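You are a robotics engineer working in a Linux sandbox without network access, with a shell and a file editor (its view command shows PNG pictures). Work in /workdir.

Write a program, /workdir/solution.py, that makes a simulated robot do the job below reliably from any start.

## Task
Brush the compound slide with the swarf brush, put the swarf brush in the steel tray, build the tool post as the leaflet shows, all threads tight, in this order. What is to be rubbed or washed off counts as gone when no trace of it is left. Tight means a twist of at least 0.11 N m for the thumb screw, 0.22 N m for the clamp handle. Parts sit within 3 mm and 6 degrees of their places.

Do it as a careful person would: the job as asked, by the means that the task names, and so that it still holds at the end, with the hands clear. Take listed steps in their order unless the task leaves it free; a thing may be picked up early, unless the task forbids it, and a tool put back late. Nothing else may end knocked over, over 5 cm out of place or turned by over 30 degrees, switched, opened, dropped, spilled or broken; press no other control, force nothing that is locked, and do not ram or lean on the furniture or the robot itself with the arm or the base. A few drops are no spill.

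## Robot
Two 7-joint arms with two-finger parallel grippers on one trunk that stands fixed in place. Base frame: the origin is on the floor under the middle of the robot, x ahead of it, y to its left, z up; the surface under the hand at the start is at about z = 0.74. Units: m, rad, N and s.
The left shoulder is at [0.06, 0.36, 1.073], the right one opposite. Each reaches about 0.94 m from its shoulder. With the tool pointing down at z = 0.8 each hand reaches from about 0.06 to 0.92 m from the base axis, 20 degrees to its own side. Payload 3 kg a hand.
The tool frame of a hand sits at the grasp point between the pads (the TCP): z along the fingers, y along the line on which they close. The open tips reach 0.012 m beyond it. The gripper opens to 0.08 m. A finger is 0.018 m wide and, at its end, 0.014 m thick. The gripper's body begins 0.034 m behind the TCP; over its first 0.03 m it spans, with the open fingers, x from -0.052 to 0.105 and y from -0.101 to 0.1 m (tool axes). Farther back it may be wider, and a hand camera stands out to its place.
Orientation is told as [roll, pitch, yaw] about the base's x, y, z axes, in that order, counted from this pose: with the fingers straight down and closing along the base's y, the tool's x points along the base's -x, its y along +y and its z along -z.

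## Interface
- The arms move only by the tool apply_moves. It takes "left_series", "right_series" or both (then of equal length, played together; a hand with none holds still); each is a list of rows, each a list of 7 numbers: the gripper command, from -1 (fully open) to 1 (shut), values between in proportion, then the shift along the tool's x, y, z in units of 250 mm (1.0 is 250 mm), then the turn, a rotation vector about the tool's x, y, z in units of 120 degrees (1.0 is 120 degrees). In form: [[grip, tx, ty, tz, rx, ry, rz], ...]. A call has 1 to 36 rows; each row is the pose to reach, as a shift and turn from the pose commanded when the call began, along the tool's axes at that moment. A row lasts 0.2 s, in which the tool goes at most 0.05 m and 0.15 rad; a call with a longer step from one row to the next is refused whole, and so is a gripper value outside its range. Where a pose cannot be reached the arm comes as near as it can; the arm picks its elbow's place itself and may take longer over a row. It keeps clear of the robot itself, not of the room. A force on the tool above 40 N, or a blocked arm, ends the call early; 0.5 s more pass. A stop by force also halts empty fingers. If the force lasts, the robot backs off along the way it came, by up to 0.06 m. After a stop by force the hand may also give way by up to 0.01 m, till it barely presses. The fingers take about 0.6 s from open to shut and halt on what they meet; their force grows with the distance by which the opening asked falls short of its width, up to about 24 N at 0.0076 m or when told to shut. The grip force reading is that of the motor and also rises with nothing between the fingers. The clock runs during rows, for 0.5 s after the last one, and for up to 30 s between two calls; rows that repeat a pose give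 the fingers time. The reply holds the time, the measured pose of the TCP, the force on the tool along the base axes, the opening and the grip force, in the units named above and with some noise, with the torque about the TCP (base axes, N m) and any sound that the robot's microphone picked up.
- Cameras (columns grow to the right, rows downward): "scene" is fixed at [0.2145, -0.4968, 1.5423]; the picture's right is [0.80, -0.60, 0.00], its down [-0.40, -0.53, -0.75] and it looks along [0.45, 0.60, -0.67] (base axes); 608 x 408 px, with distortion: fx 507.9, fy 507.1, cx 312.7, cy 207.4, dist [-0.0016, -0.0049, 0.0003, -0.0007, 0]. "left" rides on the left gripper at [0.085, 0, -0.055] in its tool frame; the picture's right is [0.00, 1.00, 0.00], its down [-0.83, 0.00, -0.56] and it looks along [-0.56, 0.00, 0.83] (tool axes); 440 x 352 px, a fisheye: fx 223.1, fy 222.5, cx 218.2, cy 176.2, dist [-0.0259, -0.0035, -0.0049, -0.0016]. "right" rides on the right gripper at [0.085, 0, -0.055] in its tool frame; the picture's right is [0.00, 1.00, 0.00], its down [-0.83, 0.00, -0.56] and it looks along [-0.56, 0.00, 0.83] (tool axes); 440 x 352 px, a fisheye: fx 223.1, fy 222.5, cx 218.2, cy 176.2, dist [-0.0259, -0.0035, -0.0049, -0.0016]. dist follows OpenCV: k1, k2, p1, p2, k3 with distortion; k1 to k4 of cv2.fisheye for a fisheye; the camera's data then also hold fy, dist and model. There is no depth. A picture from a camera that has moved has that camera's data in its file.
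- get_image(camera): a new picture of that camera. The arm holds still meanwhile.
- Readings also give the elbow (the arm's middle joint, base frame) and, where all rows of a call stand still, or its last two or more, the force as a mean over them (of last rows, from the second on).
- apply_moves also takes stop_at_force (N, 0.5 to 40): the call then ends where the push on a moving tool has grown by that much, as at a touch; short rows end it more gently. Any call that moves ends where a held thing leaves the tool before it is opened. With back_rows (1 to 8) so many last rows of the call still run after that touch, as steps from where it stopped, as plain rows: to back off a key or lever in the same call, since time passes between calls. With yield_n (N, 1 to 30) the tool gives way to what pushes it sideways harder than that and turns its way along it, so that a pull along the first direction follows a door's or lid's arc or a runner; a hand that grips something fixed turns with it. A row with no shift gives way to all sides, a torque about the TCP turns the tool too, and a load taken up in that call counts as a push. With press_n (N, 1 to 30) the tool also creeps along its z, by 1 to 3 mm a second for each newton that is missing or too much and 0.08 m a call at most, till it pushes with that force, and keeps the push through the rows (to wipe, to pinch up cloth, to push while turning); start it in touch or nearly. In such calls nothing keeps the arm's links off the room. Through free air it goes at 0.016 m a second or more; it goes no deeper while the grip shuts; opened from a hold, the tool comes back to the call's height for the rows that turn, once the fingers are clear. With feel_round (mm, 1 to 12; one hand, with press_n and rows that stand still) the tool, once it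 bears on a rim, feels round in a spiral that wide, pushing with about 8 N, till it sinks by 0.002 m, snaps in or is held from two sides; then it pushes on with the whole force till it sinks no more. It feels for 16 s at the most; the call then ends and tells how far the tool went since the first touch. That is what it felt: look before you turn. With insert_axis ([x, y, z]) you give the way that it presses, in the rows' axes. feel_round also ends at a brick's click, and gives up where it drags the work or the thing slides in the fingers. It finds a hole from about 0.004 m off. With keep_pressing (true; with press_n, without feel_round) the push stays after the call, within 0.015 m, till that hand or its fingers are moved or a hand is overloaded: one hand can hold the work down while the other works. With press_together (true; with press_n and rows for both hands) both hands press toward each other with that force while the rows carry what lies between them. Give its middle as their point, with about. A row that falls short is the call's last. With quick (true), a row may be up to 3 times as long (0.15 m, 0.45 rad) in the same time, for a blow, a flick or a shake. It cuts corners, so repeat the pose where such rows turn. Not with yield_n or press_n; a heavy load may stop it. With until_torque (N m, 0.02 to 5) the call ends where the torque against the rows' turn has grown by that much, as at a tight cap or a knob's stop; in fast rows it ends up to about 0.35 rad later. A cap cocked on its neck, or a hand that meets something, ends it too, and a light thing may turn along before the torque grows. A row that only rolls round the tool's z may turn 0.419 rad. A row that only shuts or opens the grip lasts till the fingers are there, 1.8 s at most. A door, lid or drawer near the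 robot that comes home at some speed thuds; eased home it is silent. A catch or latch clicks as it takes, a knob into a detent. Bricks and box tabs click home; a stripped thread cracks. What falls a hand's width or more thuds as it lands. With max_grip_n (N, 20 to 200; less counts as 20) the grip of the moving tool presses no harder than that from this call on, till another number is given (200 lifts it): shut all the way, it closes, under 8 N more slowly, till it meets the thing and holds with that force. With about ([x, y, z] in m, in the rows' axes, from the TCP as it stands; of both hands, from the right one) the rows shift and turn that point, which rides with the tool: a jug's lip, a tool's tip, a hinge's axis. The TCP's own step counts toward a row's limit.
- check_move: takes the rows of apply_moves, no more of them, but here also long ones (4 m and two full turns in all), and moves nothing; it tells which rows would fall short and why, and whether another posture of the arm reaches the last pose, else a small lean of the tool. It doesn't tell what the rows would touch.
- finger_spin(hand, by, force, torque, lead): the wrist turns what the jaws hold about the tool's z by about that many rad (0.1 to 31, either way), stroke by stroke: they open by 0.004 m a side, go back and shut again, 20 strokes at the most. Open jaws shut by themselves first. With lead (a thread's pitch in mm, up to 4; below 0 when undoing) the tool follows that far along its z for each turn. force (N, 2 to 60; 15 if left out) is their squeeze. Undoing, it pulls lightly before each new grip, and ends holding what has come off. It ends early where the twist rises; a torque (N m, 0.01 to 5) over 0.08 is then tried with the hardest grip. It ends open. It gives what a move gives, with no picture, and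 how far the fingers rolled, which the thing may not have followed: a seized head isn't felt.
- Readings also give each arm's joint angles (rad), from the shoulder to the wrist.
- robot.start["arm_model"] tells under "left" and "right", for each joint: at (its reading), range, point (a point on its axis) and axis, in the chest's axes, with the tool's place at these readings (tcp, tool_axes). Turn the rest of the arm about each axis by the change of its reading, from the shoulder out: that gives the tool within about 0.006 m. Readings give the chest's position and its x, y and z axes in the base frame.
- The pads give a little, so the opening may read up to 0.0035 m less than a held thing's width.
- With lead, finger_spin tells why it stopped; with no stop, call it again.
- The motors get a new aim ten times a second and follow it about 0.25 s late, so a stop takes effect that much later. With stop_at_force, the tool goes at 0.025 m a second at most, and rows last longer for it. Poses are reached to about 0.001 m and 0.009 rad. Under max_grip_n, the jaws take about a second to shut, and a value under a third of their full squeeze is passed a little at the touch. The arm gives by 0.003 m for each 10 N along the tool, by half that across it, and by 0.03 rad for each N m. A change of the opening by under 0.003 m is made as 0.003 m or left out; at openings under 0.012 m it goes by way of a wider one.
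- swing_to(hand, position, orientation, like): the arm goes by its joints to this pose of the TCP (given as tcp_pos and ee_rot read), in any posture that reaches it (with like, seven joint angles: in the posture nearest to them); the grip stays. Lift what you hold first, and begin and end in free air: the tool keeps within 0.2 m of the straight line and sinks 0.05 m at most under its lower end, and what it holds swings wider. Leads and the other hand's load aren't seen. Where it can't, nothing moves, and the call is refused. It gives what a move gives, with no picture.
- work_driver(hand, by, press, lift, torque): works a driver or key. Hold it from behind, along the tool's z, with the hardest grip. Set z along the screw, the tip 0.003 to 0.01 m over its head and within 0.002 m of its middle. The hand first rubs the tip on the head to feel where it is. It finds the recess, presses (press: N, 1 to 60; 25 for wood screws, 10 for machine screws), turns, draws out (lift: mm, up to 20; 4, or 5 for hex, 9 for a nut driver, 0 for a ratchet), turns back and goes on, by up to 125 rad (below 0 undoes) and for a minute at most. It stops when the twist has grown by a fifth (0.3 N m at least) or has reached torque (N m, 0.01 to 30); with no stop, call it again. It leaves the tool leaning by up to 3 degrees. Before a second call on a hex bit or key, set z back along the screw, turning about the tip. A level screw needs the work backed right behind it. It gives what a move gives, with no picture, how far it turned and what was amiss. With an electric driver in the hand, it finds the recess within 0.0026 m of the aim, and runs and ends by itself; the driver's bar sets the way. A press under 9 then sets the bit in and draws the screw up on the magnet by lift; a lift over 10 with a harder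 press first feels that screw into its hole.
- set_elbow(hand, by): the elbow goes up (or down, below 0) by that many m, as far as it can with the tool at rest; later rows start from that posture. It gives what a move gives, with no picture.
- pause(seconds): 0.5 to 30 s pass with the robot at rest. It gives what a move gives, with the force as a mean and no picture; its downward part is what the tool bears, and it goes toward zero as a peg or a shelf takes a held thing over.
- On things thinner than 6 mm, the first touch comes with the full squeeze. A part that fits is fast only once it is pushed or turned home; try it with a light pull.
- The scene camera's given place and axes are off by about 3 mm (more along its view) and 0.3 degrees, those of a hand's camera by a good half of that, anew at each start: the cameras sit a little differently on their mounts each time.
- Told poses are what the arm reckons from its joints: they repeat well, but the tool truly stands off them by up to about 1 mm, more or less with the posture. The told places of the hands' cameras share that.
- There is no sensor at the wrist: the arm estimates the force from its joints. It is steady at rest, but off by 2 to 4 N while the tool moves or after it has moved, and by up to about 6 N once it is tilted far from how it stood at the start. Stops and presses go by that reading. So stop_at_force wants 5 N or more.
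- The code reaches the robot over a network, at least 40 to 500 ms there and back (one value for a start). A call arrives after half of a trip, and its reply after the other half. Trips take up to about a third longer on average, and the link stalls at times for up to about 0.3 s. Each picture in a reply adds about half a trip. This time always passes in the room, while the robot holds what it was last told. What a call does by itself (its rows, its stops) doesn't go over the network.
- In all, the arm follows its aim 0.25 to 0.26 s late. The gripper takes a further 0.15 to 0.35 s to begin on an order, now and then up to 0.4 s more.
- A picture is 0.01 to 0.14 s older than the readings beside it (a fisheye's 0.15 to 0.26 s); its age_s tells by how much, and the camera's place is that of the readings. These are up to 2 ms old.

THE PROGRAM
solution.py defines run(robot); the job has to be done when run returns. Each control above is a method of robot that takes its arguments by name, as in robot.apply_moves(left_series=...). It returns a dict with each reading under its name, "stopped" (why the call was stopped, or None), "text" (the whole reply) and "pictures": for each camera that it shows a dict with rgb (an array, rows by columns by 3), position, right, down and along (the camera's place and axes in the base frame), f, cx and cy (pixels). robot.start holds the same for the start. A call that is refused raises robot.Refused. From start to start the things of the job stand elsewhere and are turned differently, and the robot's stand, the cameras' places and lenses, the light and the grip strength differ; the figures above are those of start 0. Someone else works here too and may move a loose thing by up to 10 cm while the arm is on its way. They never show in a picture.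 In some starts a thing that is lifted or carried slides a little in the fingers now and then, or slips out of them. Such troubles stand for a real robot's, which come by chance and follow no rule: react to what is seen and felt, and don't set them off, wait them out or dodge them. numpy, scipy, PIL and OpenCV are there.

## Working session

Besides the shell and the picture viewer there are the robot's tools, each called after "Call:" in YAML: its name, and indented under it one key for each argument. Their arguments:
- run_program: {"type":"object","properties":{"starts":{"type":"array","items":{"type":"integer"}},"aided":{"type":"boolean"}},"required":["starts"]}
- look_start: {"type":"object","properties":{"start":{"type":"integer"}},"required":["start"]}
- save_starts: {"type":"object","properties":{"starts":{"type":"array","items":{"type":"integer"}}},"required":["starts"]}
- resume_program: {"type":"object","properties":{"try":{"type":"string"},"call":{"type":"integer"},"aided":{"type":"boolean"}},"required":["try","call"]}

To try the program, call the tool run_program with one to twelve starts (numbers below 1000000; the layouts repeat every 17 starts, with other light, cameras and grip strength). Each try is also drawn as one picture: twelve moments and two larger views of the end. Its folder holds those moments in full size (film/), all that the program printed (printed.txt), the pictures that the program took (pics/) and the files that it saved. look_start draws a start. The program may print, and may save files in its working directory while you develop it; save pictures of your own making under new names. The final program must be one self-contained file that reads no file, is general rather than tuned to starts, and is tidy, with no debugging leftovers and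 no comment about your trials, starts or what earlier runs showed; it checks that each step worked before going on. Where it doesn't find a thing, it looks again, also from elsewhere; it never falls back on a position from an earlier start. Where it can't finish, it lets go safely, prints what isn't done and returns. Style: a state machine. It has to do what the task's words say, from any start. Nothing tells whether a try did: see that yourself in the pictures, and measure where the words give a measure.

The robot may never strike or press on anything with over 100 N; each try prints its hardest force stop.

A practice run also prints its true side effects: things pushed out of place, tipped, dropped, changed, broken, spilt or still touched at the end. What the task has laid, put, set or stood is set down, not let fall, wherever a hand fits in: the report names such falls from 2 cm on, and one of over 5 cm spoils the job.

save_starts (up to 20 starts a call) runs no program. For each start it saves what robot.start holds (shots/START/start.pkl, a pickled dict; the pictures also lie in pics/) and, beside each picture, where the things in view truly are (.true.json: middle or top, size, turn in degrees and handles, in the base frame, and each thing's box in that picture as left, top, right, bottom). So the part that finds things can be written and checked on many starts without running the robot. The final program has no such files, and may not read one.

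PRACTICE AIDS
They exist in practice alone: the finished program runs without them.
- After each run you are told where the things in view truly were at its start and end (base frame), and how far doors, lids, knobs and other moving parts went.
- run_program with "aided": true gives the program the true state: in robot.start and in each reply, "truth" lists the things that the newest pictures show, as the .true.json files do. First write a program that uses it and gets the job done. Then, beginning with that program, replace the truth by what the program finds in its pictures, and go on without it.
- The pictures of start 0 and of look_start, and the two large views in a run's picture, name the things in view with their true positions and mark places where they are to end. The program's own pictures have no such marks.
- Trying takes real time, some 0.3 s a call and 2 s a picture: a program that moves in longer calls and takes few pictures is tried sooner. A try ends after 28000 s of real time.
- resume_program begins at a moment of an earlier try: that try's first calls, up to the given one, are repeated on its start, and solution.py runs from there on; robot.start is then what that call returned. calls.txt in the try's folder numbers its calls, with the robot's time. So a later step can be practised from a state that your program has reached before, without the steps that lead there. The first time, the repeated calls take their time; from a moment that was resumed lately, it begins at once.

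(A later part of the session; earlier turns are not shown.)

View /workdir/view/a.png

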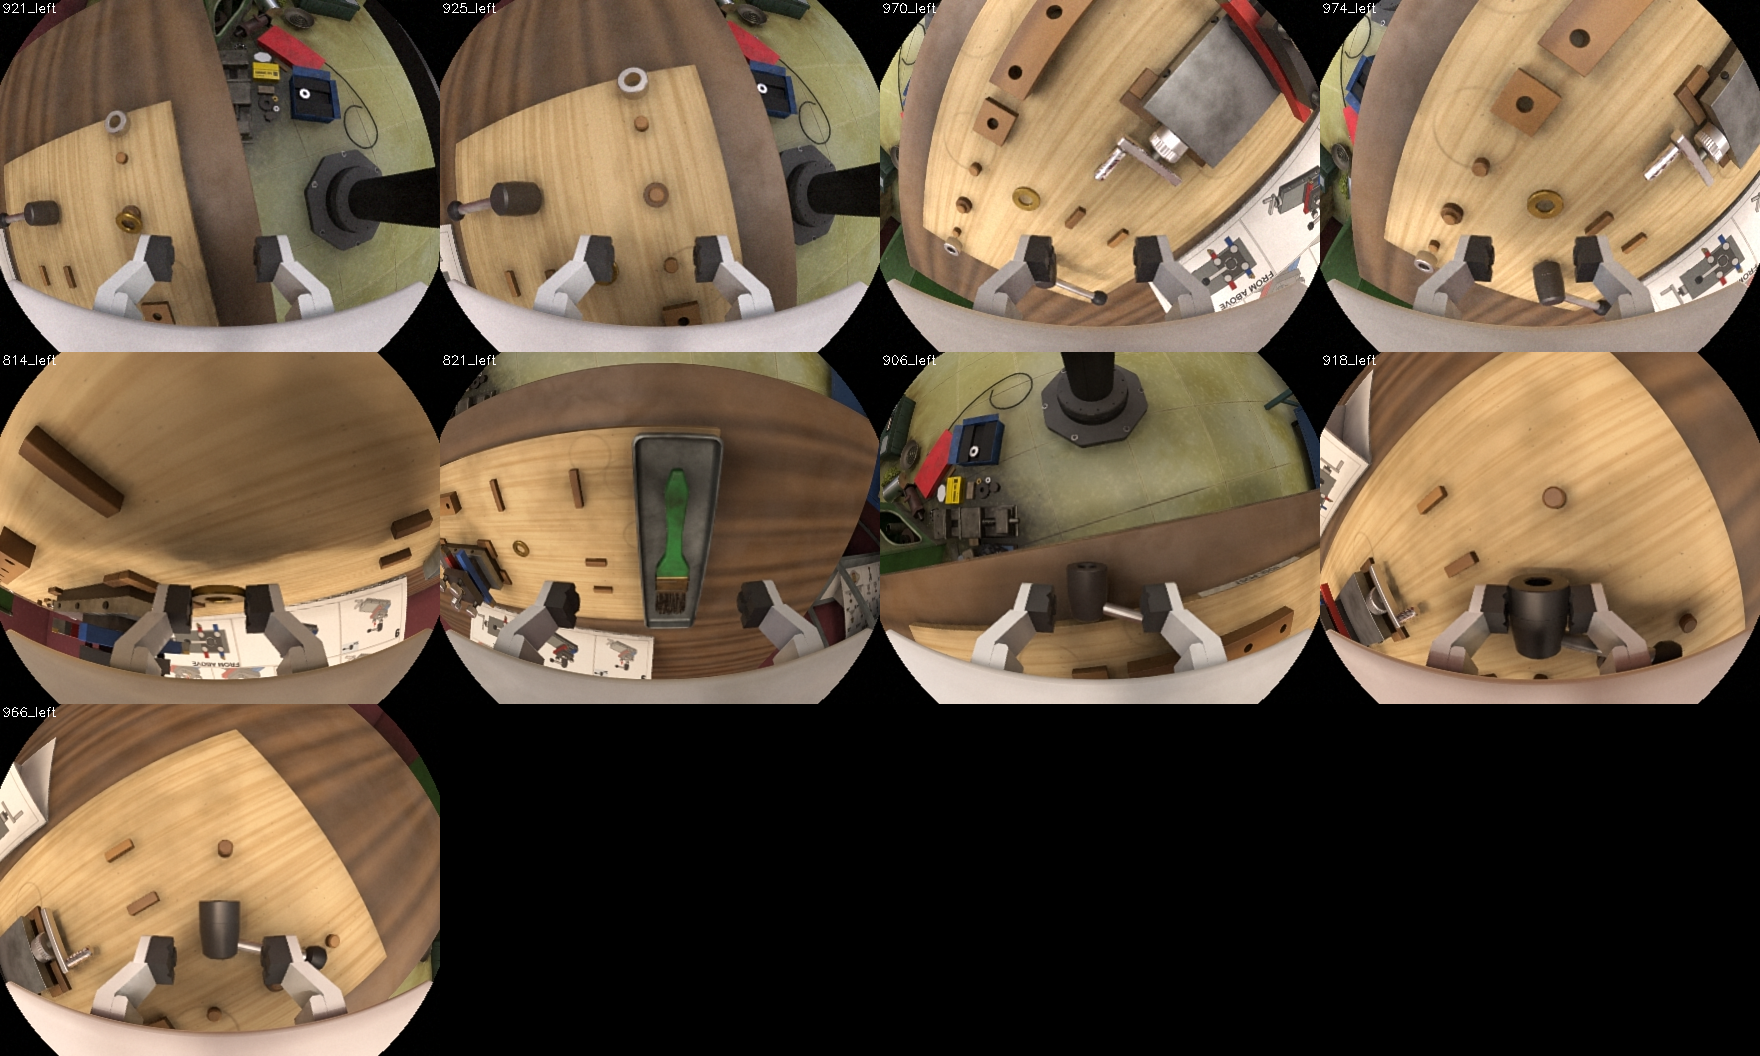

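```bash
cd /workdir && python3 - <<'E'
import re
L=[l.split() for l in open('runs/064_start85/calls.txt')]
t=0; out=''
for l in L:
    d=float(l[1])-t; t=float(l[1]); n=int(l[0])
    if n%40==1: out+=f'\n{n}: '
    out+=('| ' if l[3]=='get_image' else f'{d:.1f} ')
print(out)
E
grep -h -i "force" runs/0[56]*/log.txt | grep -i -E "SETBACK|above 40|limit" | cut -c1-200 | head -5; grep -n "force\|stopped" tools/hooks.py | head
```

```text
1: 4.0 1.2 3.9 | 2.9 | 2.9 | 5.9 1.9 | 2.9 | 2.9 | 5.9 1.8 1.1 3.7 | 2.9 | 2.9 | 5.9 1.9 | 3.0 | 2.9 | 31.5 3.7 | 3.1 | 1.9 2.3 2.4 | 
41: 1.9 2.1 1.3 3.0 1.5 2.7 4.9 | 2.6 6.1 | 1.9 1.7 10.1 2.7 1.4 4.6 | 3.1 | 2.8 | 2.0 2.1 1.3 3.1 1.4 2.0 4.7 | 6.2 | 5.3 1.7 7.9 1.8 1.7 4.7 | 5.1 
81: 1.7 7.8 1.9 1.7 4.7 | 5.9 | 2.6 4.2 1.3 1.6 2.4 | 2.7 4.3 | 3.0 | 2.7 | 2.8 2.1 1.2 3.1 1.5 2.3 4.5 | 2.8 5.9 | 1.8 1.7 2.1 | 2.0 2.5 | 2.7 
121: | 8.8 1.4 1.8 5.2 4.3 | 2.8 | 2.5 | 3.7 2.1 1.3 3.1 1.4 2.3 5.5 | 2.6 7.9 3.9 | 1.8 1.6 2.4 | 6.7 2.3 1.5 4.1 | 3.0 | 2.7 | 1.9 2.1 1.2 3.1 
161: 2.0 2.1 4.0 | 2.7 7.9 6.5 | 1.9 1.7 2.1 | 6.6 1.2 4.4 | 3.2 | 2.7 | 2.2 2.1 1.3 3.0 1.5 1.7 1.3 2.3 1.6 3.0 | 3.0 | 3.0 | 5.9 1.9 | 1.9 2.0 
201: 2.7 | 3.0 | 5.9 1.9 1.4 3.4 | 3.0 | 2.9 | 6.0 1.8 | 3.0 | 3.0 | 12.9 2.0 1.4 4.4 | 3.1 | 2.7 | 2.2 2.1 1.3 3.0 1.5 1.9 3.9 | 2.6 1.9 3.7 
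241: 2.9 1.3 1.7 2.1 | 7.7 1.5 4.2 | 3.0 | 2.8 | 2.1 2.2 1.3 3.0 1.5 2.0 3.7 | 2.6 1.9 3.5 2.7 1.2 1.7 2.1 | 2.3 3.2 | 3.2 | 3.2 | 7.0 3.5 | 3.0 
281: | 2.6 | 2.4 2.2 1.2 3.1 1.5 1.8 6.7 | 2.5 4.4 1.5 1.7 6.3 1.4 5.8 | 2.9 | 2.5 | 2.4 2.1 1.3 3.0 1.5 1.9 4.9 | 2.6 5.7 | 1.8 1.7 1.7 1.9 2.2 | 
321: 6.3 1.9 4.4 | 1.8 2.1 1.3 3.0 2.1 1.7 3.6 1.7 3.7 1.7 3.5 1.7 3.7 1.6 3.5 1.7 3.6 1.8 3.5 1.9 3.6 1.8 3.5 1.7 3.7 1.8 3.4 1.7 3.7 1.7 3.7 1.7 3.6 1.7 3.7 1.6 
361: 3.7 1.7 1.4 1.7 2.1 | 2.3 3.6 | 3.2 | 3.2 | 2.3 3.9 | 3.1 | 3.2 | 3.3 3.2 1.4 3.1 2.1 1.5 1.5 1.6 1.9 3.0 | 3.1 | 3.1 | 7.2 2.8 | 3.0 | 
401: 2.8 | 2.8 2.1 1.2 3.1 1.5 2.2 2.9 1.2 2.3 1.7 4.3 | 2.9 | 3.0 | 5.9 1.9 | 1.9 2.0 2.6 | 3.0 | 5.9 1.9 1.8 3.6 | 2.9 | 2.9 | 5.9 1.9 | 2.9 
441: | 2.9 | 8.5 4.1 | 3.1 | 2.7 | 2.3 2.1 1.3 3.0 1.5 1.9 5.7 2.4 | 2.6 5.3 | 1.8 1.7 2.2 | 6.1 4.7 | 2.1 2.1 1.3 3.0 2.1 1.5 3.5 1.4 3.3 1.5 3.3 
481: 1.6 3.5 1.5 3.5 1.5 3.5 1.5 3.3 1.4 3.7 1.5 3.8 1.5 3.8 1.5 3.4 1.5 3.4 1.5 3.5 1.4 3.5 1.5 3.4 1.5 3.5 1.5 3.4 1.5 3.3 1.4 3.5 1.9 3.4 1.1 1.5 1.7 2.1 | 2.1 
521: 2.7 | 3.1 | 3.1 | 2.1 4.0 | 3.1 | 3.1 | 26.8 5.8 3.8 | 2.9 | 2.5 | 5.3 2.1 1.3 3.0 1.5 2.5 5.9 | 2.4 3.9 1.5 1.7 1.8 4.5 | 2.9 | 2.7 | 
561: 2.2 2.3 1.2 3.1 1.5 1.9 5.9 | 2.6 5.6 | 1.8 1.7 2.1 | 6.0 2.1 | 2.1 2.2 1.2 3.1 2.0 1.7 3.7 1.7 3.6 1.7 3.7 1.6 3.7 1.7 3.6 1.7 3.5 1.6 3.3 1.7 3.4 1.7 
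601: 3.7 1.6 3.6 1.7 3.4 1.7 3.5 1.7 3.6 1.7 3.6 1.7 3.5 1.6 3.7 2.2 1.3 1.6 2.2 | 2.1 6.1 | 3.1 | 3.1 | 2.2 3.9 | 3.1 | 3.2 | 3.4 2.3 | 2.9 | 2.7 
641: | 2.3 2.1 1.3 3.1 1.4 1.9 2.9 | 2.6 6.3 | 1.9 1.7 2.1 | 6.3 | 1.7 2.1 1.3 3.1 2.1 1.4 3.5 1.5 3.5 1.4 3.5 1.5 3.4 1.5 3.5 1.5 3.3 1.5 3.4 1.5 3.3 1.5 
681: 3.6 1.6 3.5 1.5 3.4 1.5 3.3 1.4 3.5 1.5 3.5 1.4 3.5 1.4 3.5 1.9 3.4 1.5 3.3 1.5 3.5 1.5 3.9 1.0 1.5 1.7 2.1 | 2.2 5.2 | 3.1 | 3.1 | 5.1 | 2.3 2.2 1.2 
721: 3.1 2.1 0.8 3.7 3.9 4.0 3.9 3.8 3.9 3.7 1.5 1.7 4.8 | 1.8 2.1 1.3 3.1 2.1 0.9 3.5 3.9 3.9 4.0 4.1 3.9 4.5 1.4 1.7 2.7 | 2.0 2.1 1.3 3.1 2.0 1.0 3.7 4.0 3.9 
761: 4.1 4.1 4.0 4.1 1.3 1.9 4.4 | 1.7 2.1 1.2 3.1 2.1 1.0 3.7 4.2 3.7 3.9 3.9 3.8 3.7 1.3 1.7 1.6 6.2 | 3.3 | 3.2 | 3.9 5.5 1.3 3.0 2.6 1.5 1.5 1.7 1.4 3.5 
801: | 3.1 | 3.1 | 3.2 2.9 | 2.7 | 2.5 | 1.8 2.1 1.3 3.2 1.2 1.9 1.6 1.3 2.3 1.8 4.6 | 3.0 | 3.0 | 6.0 1.9 | 3.0 | 3.0 | 6.0 1.8 1.9 3.7 | 
841: 3.0 | 2.9 | 5.8 1.9 | 2.9 | 2.9 | 9.9 2.0 5.7 1.9 1.4 5.4 | 3.0 | 2.5 | 2.0 2.2 1.2 3.1 1.2 1.5 2.3 1.9 4.8 | 3.0 | 3.0 | 6.0 1.8 | 1.9 
881: 2.0 2.7 | 2.9 | 5.9 1.9 1.0 4.0 | 2.9 | 2.9 | 5.9 1.9 | 2.9 | 2.9 | 13.4 1.9 1.6 5.1 | 3.0 | 2.8 | 1.8 2.2 1.3 3.0 1.5 1.9 4.5 | 2.6 4.4 
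921: 3.5 3.7 | 1.6 1.7 2.1 | 2.5 3.5 | 2.9 | 2.8 | 2.1 2.1 1.3 3.0 1.5 2.1 5.7 | 2.6 6.4 | 1.9 1.7 2.1 | 13.6 1.5 4.4 | 2.9 | 2.8 | 1.8 2.1 1.3 
961: 3.0 1.5 1.9 4.8 | 2.6 3.8 2.7 2.0 1.5 1.6 2.1 | 9.1 1.5 4.6 1.3 3.1 2.0 3.5 1.1 1.4 1.7 1.7 2.3 2.3 | 4.8 5.5 1.8 1.3 3.1 2.1 3.5 1.0 1.3 1.7 2.1 | 4.8 
1001: 5.7 1.9 1.2 3.1 2.2 3.5 1.3 1.9 1.6 2.2 | 4.6 5.6 1.9 1.3 3.1 2.0 3.5 1.1 1.5 1.7 2.1 | 4.0 5.7 1.9 1.2 3.1 2.1 3.4 1.1 1.3 1.7 2.1 | 4.2 5.7 1.8 1.3 3.1 
1041: 2.2 3.6 1.1 1.4 1.7 2.2 | 3.8 5.8 1.9 1.2 3.1 2.1 3.5 1.1 1.8 1.7 2.2 | 3.8 5.8 1.8 1.3 3.1 2.0 1.9 1.5 1.7 2.1 | 2.3 2.9 | 3.2 | 3.2 | 4.7 3.3 1.3 
1081: 3.0 2.1 2.7 1.5 1.2 1.1 1.7 3.0 | 3.7 3.3 1.3 3.1 2.1 3.1 1.3 1.2 1.1 1.6 3.0 | 3.5 3.0 1.3 3.1 2.7 3.5 1.5 1.3 1.0 1.7 3.1 | 3.6 2.5 1.3 3.1 2.5 3.3 1.4 
1121: 1.3 1.1 1.7 2.9 | 2.4 3.4 | 3.1 | 3.1 | 8.6 
[525 1309s]    !! stopped in row 16 (left hand): the force on the tool passed its limit at 40 N (the readings are from after the stop); the commanded pose is now the measured one stops so far: 1, the 
[525 1309s] SETBACK the left arm was held up: stopped in row 16 (left hand): the force on the tool passed its limit at 40 N (the readings are from after the stop); the commanded pose is now the measur
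48:            if name != 'get_image' and (any(w in r['text'] for w in ('out of reach', 'other arm', 'sound', 'heard', 'microphone')) or r['stopped'] and 'stop_at_force' not in k and 'feel_round' not in k): trace('   !!', r['stopped'], notes(r['text']))
```

```bash
cd /workdir; cmp solution.py /tmp/final_064.py && echo same; wc -l solution.py; ls; ls runs 2>/dev/null | tail -20
```

```text
same
2664 solution.py
data
pics
runs
shots
solution.py
src
start0
tools
view
058_start91
060_start50
060_start56
060_start60
060_start67
060_start70
061_start77
061_start78
061_start79
061_start80
061_start81
063_start37
063_start44
063_start78
064_start82
064_start83
064_start84
064_start85
064_start86
064_start87
```

```bash
cd /workdir; grep -n "outlined" solution.py; grep -n "def slide_in" -A48 solution.py; python3 tools/lint.py; python3 -m pyflakes solution.py 2>&1 | head
```

```text
888:    outlined = fit({thing: FREE * (1, 1, 0.3, tilting, tilting, 1)}, views, scene, reaches)
890:        outlined = fit({thing: LEVEL}, views, scene, (3, 2))
892:        outlined = fit({thing: pivoting(thing, foot, (8, 8, 0.2, 0.15, 0.15, 0.3))}, views, scene, (3, 2))
895:    return outlined, *coloured(thing, views)
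904:def convincing(outlined, share):
905:    return outlined > 0.5 and share > 0 and outlined + 0.5 * share > 0.67
951:                outlined, gained, share = refine(thing, best_views, scene, terrain, reaches)
952:                if convincing(outlined, share) and not twins(thing, scene) and not buried(thing, scene):
953:                    merit = gained / share * (share + 0.2) * (outlined - 0.3) ** 2
1697:    outlined = fit({board: LEVEL, **{view.lens: MOUNT for view in views}}, views, [], (10, 6, 3))
1736:        outlined, whole = max(merits), offers[np.argmax(merits)]
1741:        outlined, whole = max(merits), offers[np.argmax(merits - 0.1 * np.sign(angles))]
1743:        outlined = refine(whole, views, scene, bench.terrain(*others), (8, 5, 3, 2))[0]
1745:    if outlined + 0.3 * max(share, -0.6) < (0.55 if len(views) > 1 else 0.45) or outlined < 0.35:
1804:        outlined = fit({thing: pivoting(thing, pads, spreads)}, [view], scene, reaches)
1806:        merit = (outlined - 0.35 + 0.3 * coloured(thing, [view])[1]) * min(in_sight(thing) / (in_sight(grasped) + 1), 1)
1838:        outlined = fit({found: pivoting(found, pose, spreads)}, views, scene, (8, 5, 3, 2))
1839:        return outlined + 0.3 * coloured(found, views)[1], outlined, found, pose
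1846:    _, outlined, found, pose = max(offers, key=lambda offer: offer[0])
1848:    if outlined < 0.35 or part.kind in TOOLS and coloured(found, views)[1] < -0.2:
2122:    def slide_in(arm, start, end):
2123-        arm.feel(start, 4)
2124-        arm.feel(end, 1.5)
2125-        if arm.short_of(end) > 2.5:
2126-            raise Setback(f'the {arm.load.kind.name} does not go into its slot')
2127-
2128-    @staticmethod
2129-    def sink(arm, aim, catches):
2130-        """Go down, slowest past the catches, until the load bears or is past the aim; returns the height over that."""
2131-        heights = [arm.pose[2, 3] - aim[2, 3]]
2132-        while heights[-1] > -4:
2133-            heights.append(heights[-1] - (0.7 if any(-3 < heights[-1] - catch < 5 for catch in (*catches, 0)) else 2.2))
2134-        arm.play([shift(z=height) @ aim for height in heights + heights[-1:]], stop_at_force=TOUCH)
2135-        return arm.pose[2, 3] - aim[2, 3]
2136-
2137-    @staticmethod
2138-    def peck(arm, aims, height):
2139-        """Try the aims gently in turn, from a rim at this height; returns the first at which the load goes in."""
2140-        for aim in aims:
2141-            lifted = shift(z=aim[2, 3] + height + 2 - arm.pose[2, 3]) @ arm.pose
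2142-            poses = [lifted] * 2 + [shift(z=height + above) @ aim for above in (2, 2, 0.5, -1, -2.2, -2.2)]
2143-            arm.play(poses, stop_at_force=3 * TOUCH)
2144-            if arm.pose[2, 3] - aim[2, 3] < height - 1.6:
2145-                return aim
2146-        raise Setback(f'the {arm.load.kind.name} does not find its way in')
2147-
2148-    def thread_on(self, arm, run):
2149-        """Turn the load by the run, and tell whether it then withstands a light pull; if not, turn it back."""
2150-        start, middle = arm.pose, arm.load.place
2151-        self.stroke(arm, middle, run)
2152-        lifted = shift(z=5) @ arm.pose
2153-        arm.feel(lifted, 0.7)
2154-        caught = arm.short_of(lifted) > 3.3
2155-        if not caught:
2156-            arm.move(lifted, shift(z=5) @ start)
2157-        return caught
2158-
2159-    @staticmethod
2160-    def let_go(arm, opening):
2161-        arm.set_opening(opening)
2162-        arm.load = None
2163-        arm.move(arm.pose @ shift(z=-BACK_OFF), stride=10, slack=10)
2164-
2165-    def leave(self, arm, drop):
2166-        thing = arm.load
2167-        self.let_go(arm, drop.opening)
2168-        thing.pose = drop.pose
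2169-
2170-    def lose_load(self, arm):
undefined names set()
unknown attrs {'apply_moves', 'Refused', 'uniform', 'swing_to', 'get_image'}
unused {'recover', 'stow', 'inspect', 'run_down', 'orient', '_', 'clamp', 'survey', '__str__', 'tighten', 'finish', 'screw_in', 'secure', 'align'}
long lines []
python3.13: No module named pyflakes
```

```bash
cd /workdir; sed -n 1,60p solution.py; echo ...; sed -n '/^class Job/,$p' solution.py
```

```text
"""Brush the compound slide, put the brush in the tray and build the four-way tool post.

Lengths are in mm and angles in degrees, except where they pass to or from the robot.
A pose is a 4 x 4 matrix; most helpers also take stacks of poses.
"""
import itertools
from collections import Counter
from contextlib import suppress
from dataclasses import dataclass, replace
from enum import Enum
from functools import cache, cached_property

import cv2
import numpy as np
from scipy import ndimage
from scipy.spatial.transform import Rotation

inv = np.linalg.inv
UP = np.array([0.0, 0.0, 1.0])


class Setback(Exception):
    """A step did not work out; looking again and trying anew may help."""


# ---------------------------------------------------------------- geometry

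def shift(x=0.0, y=0.0, z=0.0):
    pose = np.eye(4)
    pose[:3, 3] = x, y, z
    return pose


def spin(vector):
    """The pose that turns by a rotation vector in radians."""
    pose = np.eye(4)
    pose[:3, :3] = Rotation.from_rotvec(vector).as_matrix()
    return pose


def turn(axis, degrees):
    return spin(np.eye(3)['xyz'.index(axis)] * np.radians(degrees))


def apply(pose, points):
    return np.asarray(points, float) @ np.swapaxes(pose[..., :3, :3], -1, -2) + pose[..., None, :3, 3]


def point_in(pose, point):
    return pose[..., :3, :3] @ np.asarray(point, float) + pose[..., :3, 3]


def nudged(pose, step):
    """The pose shifted by step[:3] and turned about its own origin by step[3:] (radians)."""
    result = spin(step[3:]) @ pose
    result[:3, 3] = pose[:3, 3] + step[:3]
    return result


def step_between(start, end):
...
class Job(Worker):
    """The state machine: each state's method does its step, checks it and names the next state."""
    TRIES = 8

    def __init__(self, robot):
        super().__init__(robot)
        self.robot = robot
        self.steps, self.secured, self.turned = all_steps(), set(), Counter()
        self.setbacks, self.chance = Counter(), np.random.default_rng(0)
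        self.surveys = 0
        self.swarf = self.vantage = self.unproven = self.counted = self.stood = None
        self.faults = []

    def run(self):
        """Go from state to state. A reckoning that comes to no result counts as a setback like any other."""
        state = State.ORIENT
        while state is not State.DONE:
            try:
                state = getattr(self, state.name.lower())()
            except (Setback, ArithmeticError, LookupError, ValueError) as setback:
                print(f'{state.name.lower()}: {setback}')
                self.setbacks[self.stage()] += 1
                state = State.RECOVER if self.tries() <= self.TRIES + 1 else State.DONE
        undone = dict.fromkeys([str(step) for step in self.open_steps()] + self.faults)
        print('Not done: ' + '; '.join(undone) if undone else 'The job is done.')

    def open_steps(self):
        fitted = self.bench.fitted if self.bench else {}
        return [step for step in self.steps if not (step.seat in fitted if step.state is State.FIT else step.done)]

    @property
    def step(self):
        return next(iter(self.open_steps()), None)

    def stage(self):
        return self.step, len(self.secured)

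    def tries(self):
        return self.setbacks[self.stage()]

    def doubt(self, *shape):
        """Chance costs, so that what has failed is not tried in just the same way again."""
        return self.chance.uniform(0, min(self.tries(), 2), shape)

    def leaning(self):
        """The screws that lie against an edge, off which they may slip and roll away."""
        tilts = {screw: angle_between(screw.pose[:3, 2], UP) for screw in self.bench.spare(SCREW)}
        return [screw for screw, tilt in tilts.items()
                if screw not in self.secured and min(abs(tilt - rest) for rest in SCREW.rests) > 5]

    def due(self):
        if self.leaning() and len(self.secured) < 7:
            return State.SECURE
        return self.step.state if self.step else State.FINISH

    def advance(self):
        self.step.done, self.unproven = True, None
        return self.due()

    def undo(self, seat):
        for step in self.steps:
            step.done &= step.seat is not seat

    def seated(self, seat, turns):
        """The pose of a part in its seat, which for a threaded one depends on the turns that it has had."""
        return shift(z=seat.short * max(1 - turns / seat.turns, 0) if seat.twist else 0) @ self.bench.seat_pose(seat)

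    def sits(self, views):
        """Whether the views show the unproven part in its seat, as far down as it has been screwed, or in its slot."""
        seat, part = self.unproven
        seated = self.seated(seat, self.turned[seat])
        poses = [seated]
        if part.kind is HANDLE:
            poses = [seated @ turn('z', heading(inv(seated) @ part.pose)), with_lever(seated, views)]
        off = misfit(self.bench, part, poses, views)
        if part.kind in TOOLS:
            return off < 8 and np.abs(apply(inv(seated) @ part.pose, [(-20, 0, 0), (20, 0, 0)])[:, 1]).max() < 9
        return off < (1.3 if part.kind is TURRET else 0.95)

    def prove(self, arm, back=0):
        """See that the unproven part sits: from where the hand is, turned back by an angle, or else from either side too."""
        seat, part = self.unproven
        above = twirled(arm.pose, part.place, back)
        views = [self.look_from(arm, above)]
        if seat in self.bench.fitted:
            self.locate(self.bench.the(seat.carrier), views)
        if not self.sits(views):
            arm.set_opening(WIDE_OPEN)
            if not self.sits(views + [self.look_from(arm, shift(z=30) @ above @ shift(y=way)) for way in (60, -60)]):
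                raise Setback(f'the {part.kind.name} does not sit in its place')

    def orient(self):
        if self.tries():
            for arm in self.arms:
                self.park(arm)
        self.bench = find_bench([arm.view(None if self.tries() else self.robot.start['pictures'][arm.side]) for arm in self.arms])
        return State.SURVEY

    def survey(self):
        views = self.look_around((0, 45, -45)[self.surveys % 3])
        if not self.surveys:
            calibrate(self.bench, views, self.arms)
        if self.unproven:
            seat, part = self.unproven
            for carrier in dict.fromkeys((SLIDE, seat.carrier)):
                track(self.bench, self.bench.the(carrier), views)
            if self.sits(nearest_views(views, self.bench.seat_pose(seat)[:3, 3], 4)):
                self.bench.fitted[seat] = part
            elif part.kind is not HANDLE:
                self.bench.fitted.pop(seat, None)
            self.unproven = None
        find_things(self.bench, views, self.arms)
        for arm in self.arms:
            arm.offset = shift(*arm.pads)
        self.surveys += 1
        return self.due()

    def secure(self):
        screw = self.leaning()[0]
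        holes = self.bench.stands(screw)
        if holes and self.tries() < 3:
            self.leave(*self.bring(screw, holes[0], self.doubt))
        self.secured.add(screw)
        return self.due()

    def brush(self):
        """Sweep ever deeper until two looks in a row find no swarf, or only the slide's own pattern stays."""
        brush, slide = self.bench.the(BRUSH), self.bench.the(SLIDE)
        arm, drop = self.bring(brush, self.bench.sweep(self.bench.terrain(brush)), self.doubt)
        terrain = drop.route.terrain
        if self.swarf is None:
            points = apply(slide.pose, SWARF + [(x, y, 0.5) for x in ticks(40, 12) for y in ticks(34, 12)])
            self.vantage = inv(slide.pose) @ arm.vantage(points, terrain)
            self.swarf = self.look_at_swarf(arm, self.vantage, terrain)
        left = [1.0]
        for deeper in DIPS:
            drop = drop.route.drop(arm)
            if drop.place is not drop.route.goal:
                raise Setback('the swarf brush has turned in the fingers')
            self.sweep(arm, drop, deeper)
            left.append(swarf_left(self.swarf, self.look_at_swarf(arm, self.vantage, terrain)))
            if max(left[-2:]) < 0.3:
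                break
        if left[-1] > 0.6 or left[-2] - left[-1] > 0.3:
            raise Setback('some swarf does not come off')
        return self.advance()

    def stow(self):
        brush = self.bench.the(BRUSH)
        arm, drop = self.bring(brush, self.bench.tray_place(), self.doubt)
        self.leave(arm, drop)
        self.locate(brush, [self.look_from(arm, shift(z=70) @ arm.pose)])
        if not self.bench.in_tray(brush):
            raise Setback('the swarf brush does not lie in the tray')
        return self.advance()

    def fit(self):
        seat = self.step.seat
        parts = self.bench.spare(seat.kind)
        if not parts:
            raise Setback(f'no {seat.kind.name} is found')
        self.undo(seat)
        self.ease_off(seat, OPENED)
        part = parts[self.tries() // 2 % len(parts)]
        arm, drop = self.bring(part, self.bench.goal(seat), self.doubt)
        self.unproven, self.turned[seat], self.counted = (seat, part), 0, drop.local
        self.let_go(arm, drop.opening)
        self.prove(arm)
        self.bench.fitted[seat], self.unproven = part, None
        return self.due()

    def measure(self, seat):
        """How far a fitted part is off its seat, where 1 is just allowed."""
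        views = self.look_at_post()
        self.locate(self.bench.the(seat.carrier), views)
        return misfit(self.bench, self.bench.fitted[seat], [self.bench.seat_pose(seat)], views)

    def screws_over(self, seat, turns):
        """The seats of the screws over a tool that have had clearly more than so many turns."""
        return [other for other in self.bench.fitted if seat.kind in TOOLS and other.kind is SCREW
                and other.pose[0, 3] == seat.pose[0, 3] and self.turned[other] > turns + 0.1]

    def ease_off(self, seat, turns):
        """Back the screws over a tool out until they have no more than so many turns."""
        for other in self.screws_over(seat, turns):
            self.undo(other)
            self.wind(other, turns)

    def align(self):
        """See that a part lies well within its place; if not, ease off any screw that clamps it and slide it there."""
        step, seat = self.step, self.step.seat
        part, off, clamping = self.bench.fitted[seat], self.measure(seat), self.screws_over(seat, EASED)
        if off < min(0.45 + 0.1 * (step.rounds + len(clamping)), 1):
            return self.advance()
        step.rounds += 1
        if np.isinf(off) or step.rounds % 8 == 0:
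            self.unproven = (seat, part) if part.kind in TOOLS and not self.screws_over(seat, 0) else None
            raise Setback(f'the {part.kind.name} does not stay in its place')
        if clamping:
            self.ease_off(seat, EASED)
            self.measure(seat)
        self.nudge(part, self.bench.seat_pose(seat), self.doubt)
        return self.due()

    def wind(self, seat, turns):
        """Turn a screw in or out till it has had so many turns; returns the arm."""
        def reckon(had):
            screw.pose = shift(z=(self.seated(seat, had) - screw.pose)[2, 3]) @ screw.pose

        screw = self.bench.fitted[seat]
        reckon(0.45 * self.turned[seat] + 0.55 * turns)
        pick, run = self.reach_screw(screw, self.doubt)
        while abs(way := np.clip(360 * (turns - self.turned[seat]), -run, run)) > 10:
            self.grip_anew(pick, screw, max(-way, 0))
            self.stroke(pick.arm, screw.place, way)
            self.turned[seat] += (way - 2 * np.sign(way)) / 360
        self.turned[seat] = min(self.turned[seat], seat.turns)
        self.let_go(pick.arm, pick.opening)
        reckon(turns)
        return pick.arm

    def screw_in(self):
        """Give a screw all its turns and a little more."""
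        seat = self.step.seat
        self.unproven = seat, self.bench.fitted[seat]
        self.prove(self.wind(seat, seat.turns + 1 / 6))
        return self.advance()

    def tighten(self):
        """Turn a screw until a stroke is resisted at once with the twist, and then snatch it round some more."""
        seat = self.step.seat
        screw = self.bench.fitted[seat]
        pick, run = self.reach_screw(screw, self.doubt)
        for _ in range(8):
            self.grip_anew(pick, screw)
            if self.stroke(pick.arm, screw.place, run, seat.twist) < 26:
                break
        else:
            self.faults.append(str(self.step))
        for _ in range(7):
            self.grip_anew(pick, screw, snatch=min(run, 90))
        self.let_go(pick.arm, pick.opening)
        return self.advance()

    def overturn(self, seat):
        """The angle by which a threaded part has come past its last full turn."""
        return 360 * (self.turned[seat] - seat.turns)

    def count_turn(self, seat):
        """Count the angle by which the handle has come round on the slide since the last count, and return it."""
        before, self.counted = self.counted, inv(self.bench.the(SLIDE).pose) @ self.bench.fitted[seat].pose
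        angle = clockwise(before[:3, 0], self.counted[:3, 0])
        self.turned[seat] += angle / 360
        return angle

    def swing(self, seat, angle, by_lever=False):
        """Turn the handle on by its hub, and look at it; returns how far the hand went, and whether the twist stopped it.

        Where friction is not enough, the fingers slip round the hub until one of them bears on the lever.
        """
        handle = self.bench.fitted[seat]
        self.unproven = seat, handle
        pick, run = self.reach_fitted(handle, self.doubt, True, by_lever)
        arm, gap = pick.arm, by_lever * lever_gap(inv(pick.hold))
        self.grip_anew(pick, handle)
        swung, resisted = self.stroke(arm, handle.place, min(angle + gap, run), pace=5 if by_lever else 12), bool(arm.stopped)
        handle.pose = handle.pose @ turn('z', -max(swung - resisted * gap, 0))
        if by_lever:
            arm.set_opening(pick.opening)
            self.stroke(arm, handle.place, -12, pace=5)
        self.let_go(arm, pick.opening)
        self.prove(arm, 35 * by_lever)
        return swung, resisted

    def run_down(self):
        """Turn the handle until it is about to bear on the collar, or no longer follows the fingers."""
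        seat, swung = self.step.seat, 0
        for _ in range(40):
            if swung - self.count_turn(seat) > 20 or self.overturn(seat) > -90:
                return self.advance()
            swung, _ = self.swing(seat, -40 - self.overturn(seat))
        raise Setback('the clamp handle does not go down its thread')

    def clamp(self):
        """Pull the handle round until it twice holds out against well over its twist, or takes the heavy slide along."""
        seat, slide = self.step.seat, self.bench.the(SLIDE)
        if self.stood is None:
            self.stood = slide.pose
        pull, resisted, held_out = PULL, True, 0
        for _ in range(20):
            if self.count_turn(seat) < 10 and not resisted:
                pull += 10
            if held_out == 2 or abs(heading(inv(self.stood) @ slide.pose)) > 3:
                return self.advance()
            _, resisted = self.swing(seat, pull, by_lever=True)
            held_out = held_out + 1 if resisted else 0
        raise Setback('the clamp handle does not get tight')

    def inspect(self):
        """See that the later steps have left the earlier parts in their places."""
        views = self.look_at_post()
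        self.locate(self.bench.the(SLIDE), views)
        for seat, part in self.bench.fitted.items():
            if TURRET in (seat.kind, seat.carrier) and misfit(self.bench, part, [self.bench.seat_pose(seat)], views) > 1:
                self.faults.append(f'keep the {part.kind.name} in its place')
        return self.advance()

    def recover(self):
        """Empty the hands and take them off the work."""
        for arm in self.out:
            arm.rest()
            holding = arm.asked == 0 and arm.opening > 1
            if holding and arm.load and arm.load not in (self.unproven or ()):
                self.put_away(arm, self.doubt)
            elif holding:
                self.let_go(arm, arm.opening + 5)
            elif self.bench:
                self.lose_load(arm)
                arm.feel(arm.pose @ shift(z=-BACK_OFF), 5, 15)
        if self.tries() >= self.TRIES:
            return State.FINISH
        return State.SURVEY if self.bench else State.ORIENT

    def finish(self):
        for arm in self.arms:
            self.park(arm)
        return State.DONE


def run(robot):
    Job(robot).run()
```

```bash
cd /workdir; sed -n 1680,1712p solution.py; grep -n "outlined = fit({board" -B3 -A6 src/j_eyes.py; grep -n "slide_in" -B25 -A6 solution.py | sed -n 1,60p; grep -n "def put_away" -A32 solution.py
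```

```text
        deck = [Place(self.the(SLIDE), shift(*SWARF + 10.5 * UP) @ SPINS, bare=True)] if thing.kind is PIN else []
        return self.stands(thing) + self.clearings(thing.kind, terrain) + deck


# ---------------------------------------------------------------- keeping the bench up to date from pictures

TOOL_PLAY = (3, 3, 1, 0.01, 0.02, 0.05)
SEAT_PLAY = {RED_TOOL: TOOL_PLAY, BLUE_TOOL: TOOL_PLAY, TURRET: (1, 1, 2, 0.02, 0.02, 0.05),
             HANDLE: (0.5, 0.5, 2, 0.02, 0.02, 0.15)}


def find_bench(views):
    """The board and the leaflet, roughly, from pictures taken high above the table."""
    face = block((-140, 140), (-360, 285), (-15, 0), 'board')
    poses = spread_over(range(600, 900, 14), range(-350, 350, 14), 755, range(-16, 17, 4))
    pose, contrast = best_rectangle(views, (1, 1, -2), face, poses)
    board = Thing(BOARD, pose)
    outlined = fit({board: LEVEL, **{view.lens: MOUNT for view in views}}, views, [], (10, 6, 3))
    if contrast < 8:
        raise Setback('the board is not found')
    poses = board.pose @ spread_over(range(150, 300, 12), range(-300, 300, 12), -15, range(-20, 21, 4))
    leaflet = Thing(LEAFLET, best_rectangle(views, (0, 0, 1), LEAFLET.shapes[0], poses)[0])
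    fit({leaflet: LEVEL * 2}, views, [board], (10, 6, 3))
    return Bench(board, leaflet)


def calibrate(bench, views, arms):
    """Find how the cameras sit on their mounts, from what is known to lie level, and the fingers before them."""
    slack = {thing: LEVEL for thing in [bench.board, bench.leaflet] + bench.spare(SLIDE)}
    fit({**slack, **{arm.lens: MOUNT * 1.5 for arm in arms}}, views, bench.scene(), (5, 3, 2) if bench.things else (8, 5, 3, 2))
    for arm in arms:
        offsets = []
        for view in (view for view in views if view.lens is arm.lens):
13-    poses = spread_over(range(600, 900, 14), range(-350, 350, 14), 755, range(-16, 17, 4))
14-    pose, contrast = best_rectangle(views, (1, 1, -2), face, poses)
15-    board = Thing(BOARD, pose)
16:    outlined = fit({board: LEVEL, **{view.lens: MOUNT for view in views}}, views, [], (10, 6, 3))
17-    trace('board', board.place, heading(board.pose), contrast, outlined)
18-    if contrast < 8:
19-        raise Setback('the board is not found')
20-    poses = board.pose @ spread_over(range(150, 300, 12), range(-300, 300, 12), -15, range(-20, 21, 4))
21-    leaflet = Thing(LEAFLET, best_rectangle(views, (0, 0, 1), LEAFLET.shapes[0], poses)[0])
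22-    fit({leaflet: LEVEL * 2}, views, [board], (10, 6, 3))
2072-            route = Route(thing.kind, goal, self.bench.stops(thing, terrain), terrain, self.arms, doubt)
2073-            arm = next((arm for arm in self.arms if arm.load is thing), None) or self.take(thing, route)
2074-            drop = self.deliver(arm, route)
2075-            if drop.place is goal:
2076-                return arm, drop
2077-            self.leave(arm, drop)
2078-        raise Setback(f'no hold is found to bring the {thing.kind.name} to its place')
2079-
2080-    def deliver(self, arm, route):
2081-        """Carry the load on and, unless it is to work there, let it down; if it misses at first, look once more."""
2082-        drop = self.carry(arm, route)
2083-        if not drop.place.reaches and not self.lower(arm, drop, insist=False):
2084-            drop = self.carry(arm, route)
2085-            self.lower(arm, drop, insist=True)
2086-        return drop
2087-
2088-    def lower(self, arm, drop, insist):
2089-        """Let the load down until it bears at its place, feeling for the way in where it catches above that.
2090-
2091-        Unless told to insist, it gives up, and tells so, if the load lands on the first rim.
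2092-        """
2093-        place, goal = drop.place, drop.pose @ inv(arm.hold)
2094-        start, free = shift(*place.anchor.pose[:3, :3] @ place.aside) @ goal, max(place.catches, default=8) + 7
2095-        arm.move(*(shift(z=height) @ start for height in (max(arm.pose[2, 3] - goal[2, 3], free), free + 12, free)))
2096-        if any(place.aside):
2097:            self.slide_in(arm, shift(z=2.5) @ start, shift(z=2.5) @ goal)
2098-        across = unit(goal[:3, 1] * (1, 1, 0))
2099-        pecks = PECKS[:12] if arm.load.kind in FLIMSY else PECKS
2100-        shifts = iter([shift(*aside) for aside in pecks @ [np.cross(across, UP), across]])
2101-        twirls = iter([twirled(np.eye(4), drop.pose[:3, 3], way * angle) for angle in (2, 4, 6, 8) for way in (1, -1)])
2102-        aim, jams, home = goal, 0, drop.lift + (3.5 if place.catches else 15)
2103-        while (height := self.sink(arm, aim, place.catches)) > home or drop.run and not self.thread_on(arm, drop.run):
2104-            rims = [catch for catch in place.catches if -6 < height - catch < (np.inf if catch == place.catches[0] else 3)]
2105-            if rims and rims[0] == place.catches[0] and not insist:
2106-                return False
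2107-            if rims:
2108-                changes = twirls if place.keyed and rims[0] == place.catches[-1] else shifts
2109-                aim = self.peck(arm, (change @ goal for change in changes), height)
2110-            elif place.catches and (jams := jams + 1) < 5:
2111-                arm.feel(shift(z=max(height - 8, -2)) @ aim, 0.7, 2 * TOUCH)
2112-            else:
2113-                raise Setback(f'the {arm.load.kind.name} does not go down to its place')
2114-        if place.catches and not drop.run:
2115-            self.check_load(arm)
2116-            off, tilt = norm(arm.load.place - drop.pose[:3, 3]), angle_between(arm.load.pose[:3, 2], drop.pose[:3, 2])
2117-            if off > drop.lift + 7 or tilt > 20:
2118-                raise Setback(f'the {arm.load.kind.name} has given way in the fingers')
2119-        return True
2120-
2121-    @staticmethod
2122:    def slide_in(arm, start, end):
2123-        arm.feel(start, 4)
2124-        arm.feel(end, 1.5)
2125-        if arm.short_of(end) > 2.5:
2126-            raise Setback(f'the {arm.load.kind.name} does not go into its slot')
2127-
2128-    @staticmethod
2177:    def put_away(self, arm, doubt):
2178-        """Set the load down at a stop, or, if it is not held as it should be, by touch on a bare spot."""
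2179-        thing, terrain = arm.load, self.bench.terrain(arm.load)
2180-        arm.move(arm.raised(arm.pose, terrain, 10), stride=10, slack=30)
2181-        stops = (self.bench.clearings(thing.kind, terrain) if thing.kind in FLIMSY else []) + self.bench.stops(thing, terrain)
2182-        try:
2183-            if not stops:
2184-                raise Setback(f'no place is found to put the {thing.kind.name}')
2185-            self.feel_load(arm)
2186-            self.leave(arm, self.deliver(arm, Route(thing.kind, stops[0], stops[1:], terrain, self.arms, doubt)))
2187-        except Setback:
2188-            spots = apply(self.bench.board.pose, self.bench.bare_spots(terrain))
2189-            spot = min(spots, key=lambda spot: norm(spot - arm.chain.points[0]))
2190-            hand = shift(*spot) @ turn('z', heading(arm.pose @ DOWN)) @ DOWN
2191-            arm.travel(arm.raised(hand, terrain, 60), terrain, 20)
2192-            arm.feel(hand, 2.5)
2193-            self.let_go(arm, arm.opening + 12)
2194-
2195-    def look_at_swarf(self, arm, vantage, terrain):
2196-        slide = self.bench.the(SLIDE)
2197-        arm.travel(arm.raised(slide.pose @ vantage, terrain), terrain, 60)
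2198-        view = self.check_load(arm)
2199-        self.locate(slide, [view])
2200-        view.expect(self.bench.scene())
2201-        return swarf_grain(slide, view)
2202-
2203-    @staticmethod
2204-    def sweep(arm, drop, deeper):
2205-        """One bout of strokes to and fro over the swarf."""
2206-        slide, terrain = drop.place.anchor, drop.route.terrain
2207-        middle = shift(z=drop.lift - deeper) @ drop.local @ inv(arm.hold)
2208-        arm.travel(arm.raised(slide.pose @ middle, terrain), terrain, 20)
2209-        arm.move(slide.pose @ middle, stride=10, slack=10)
```

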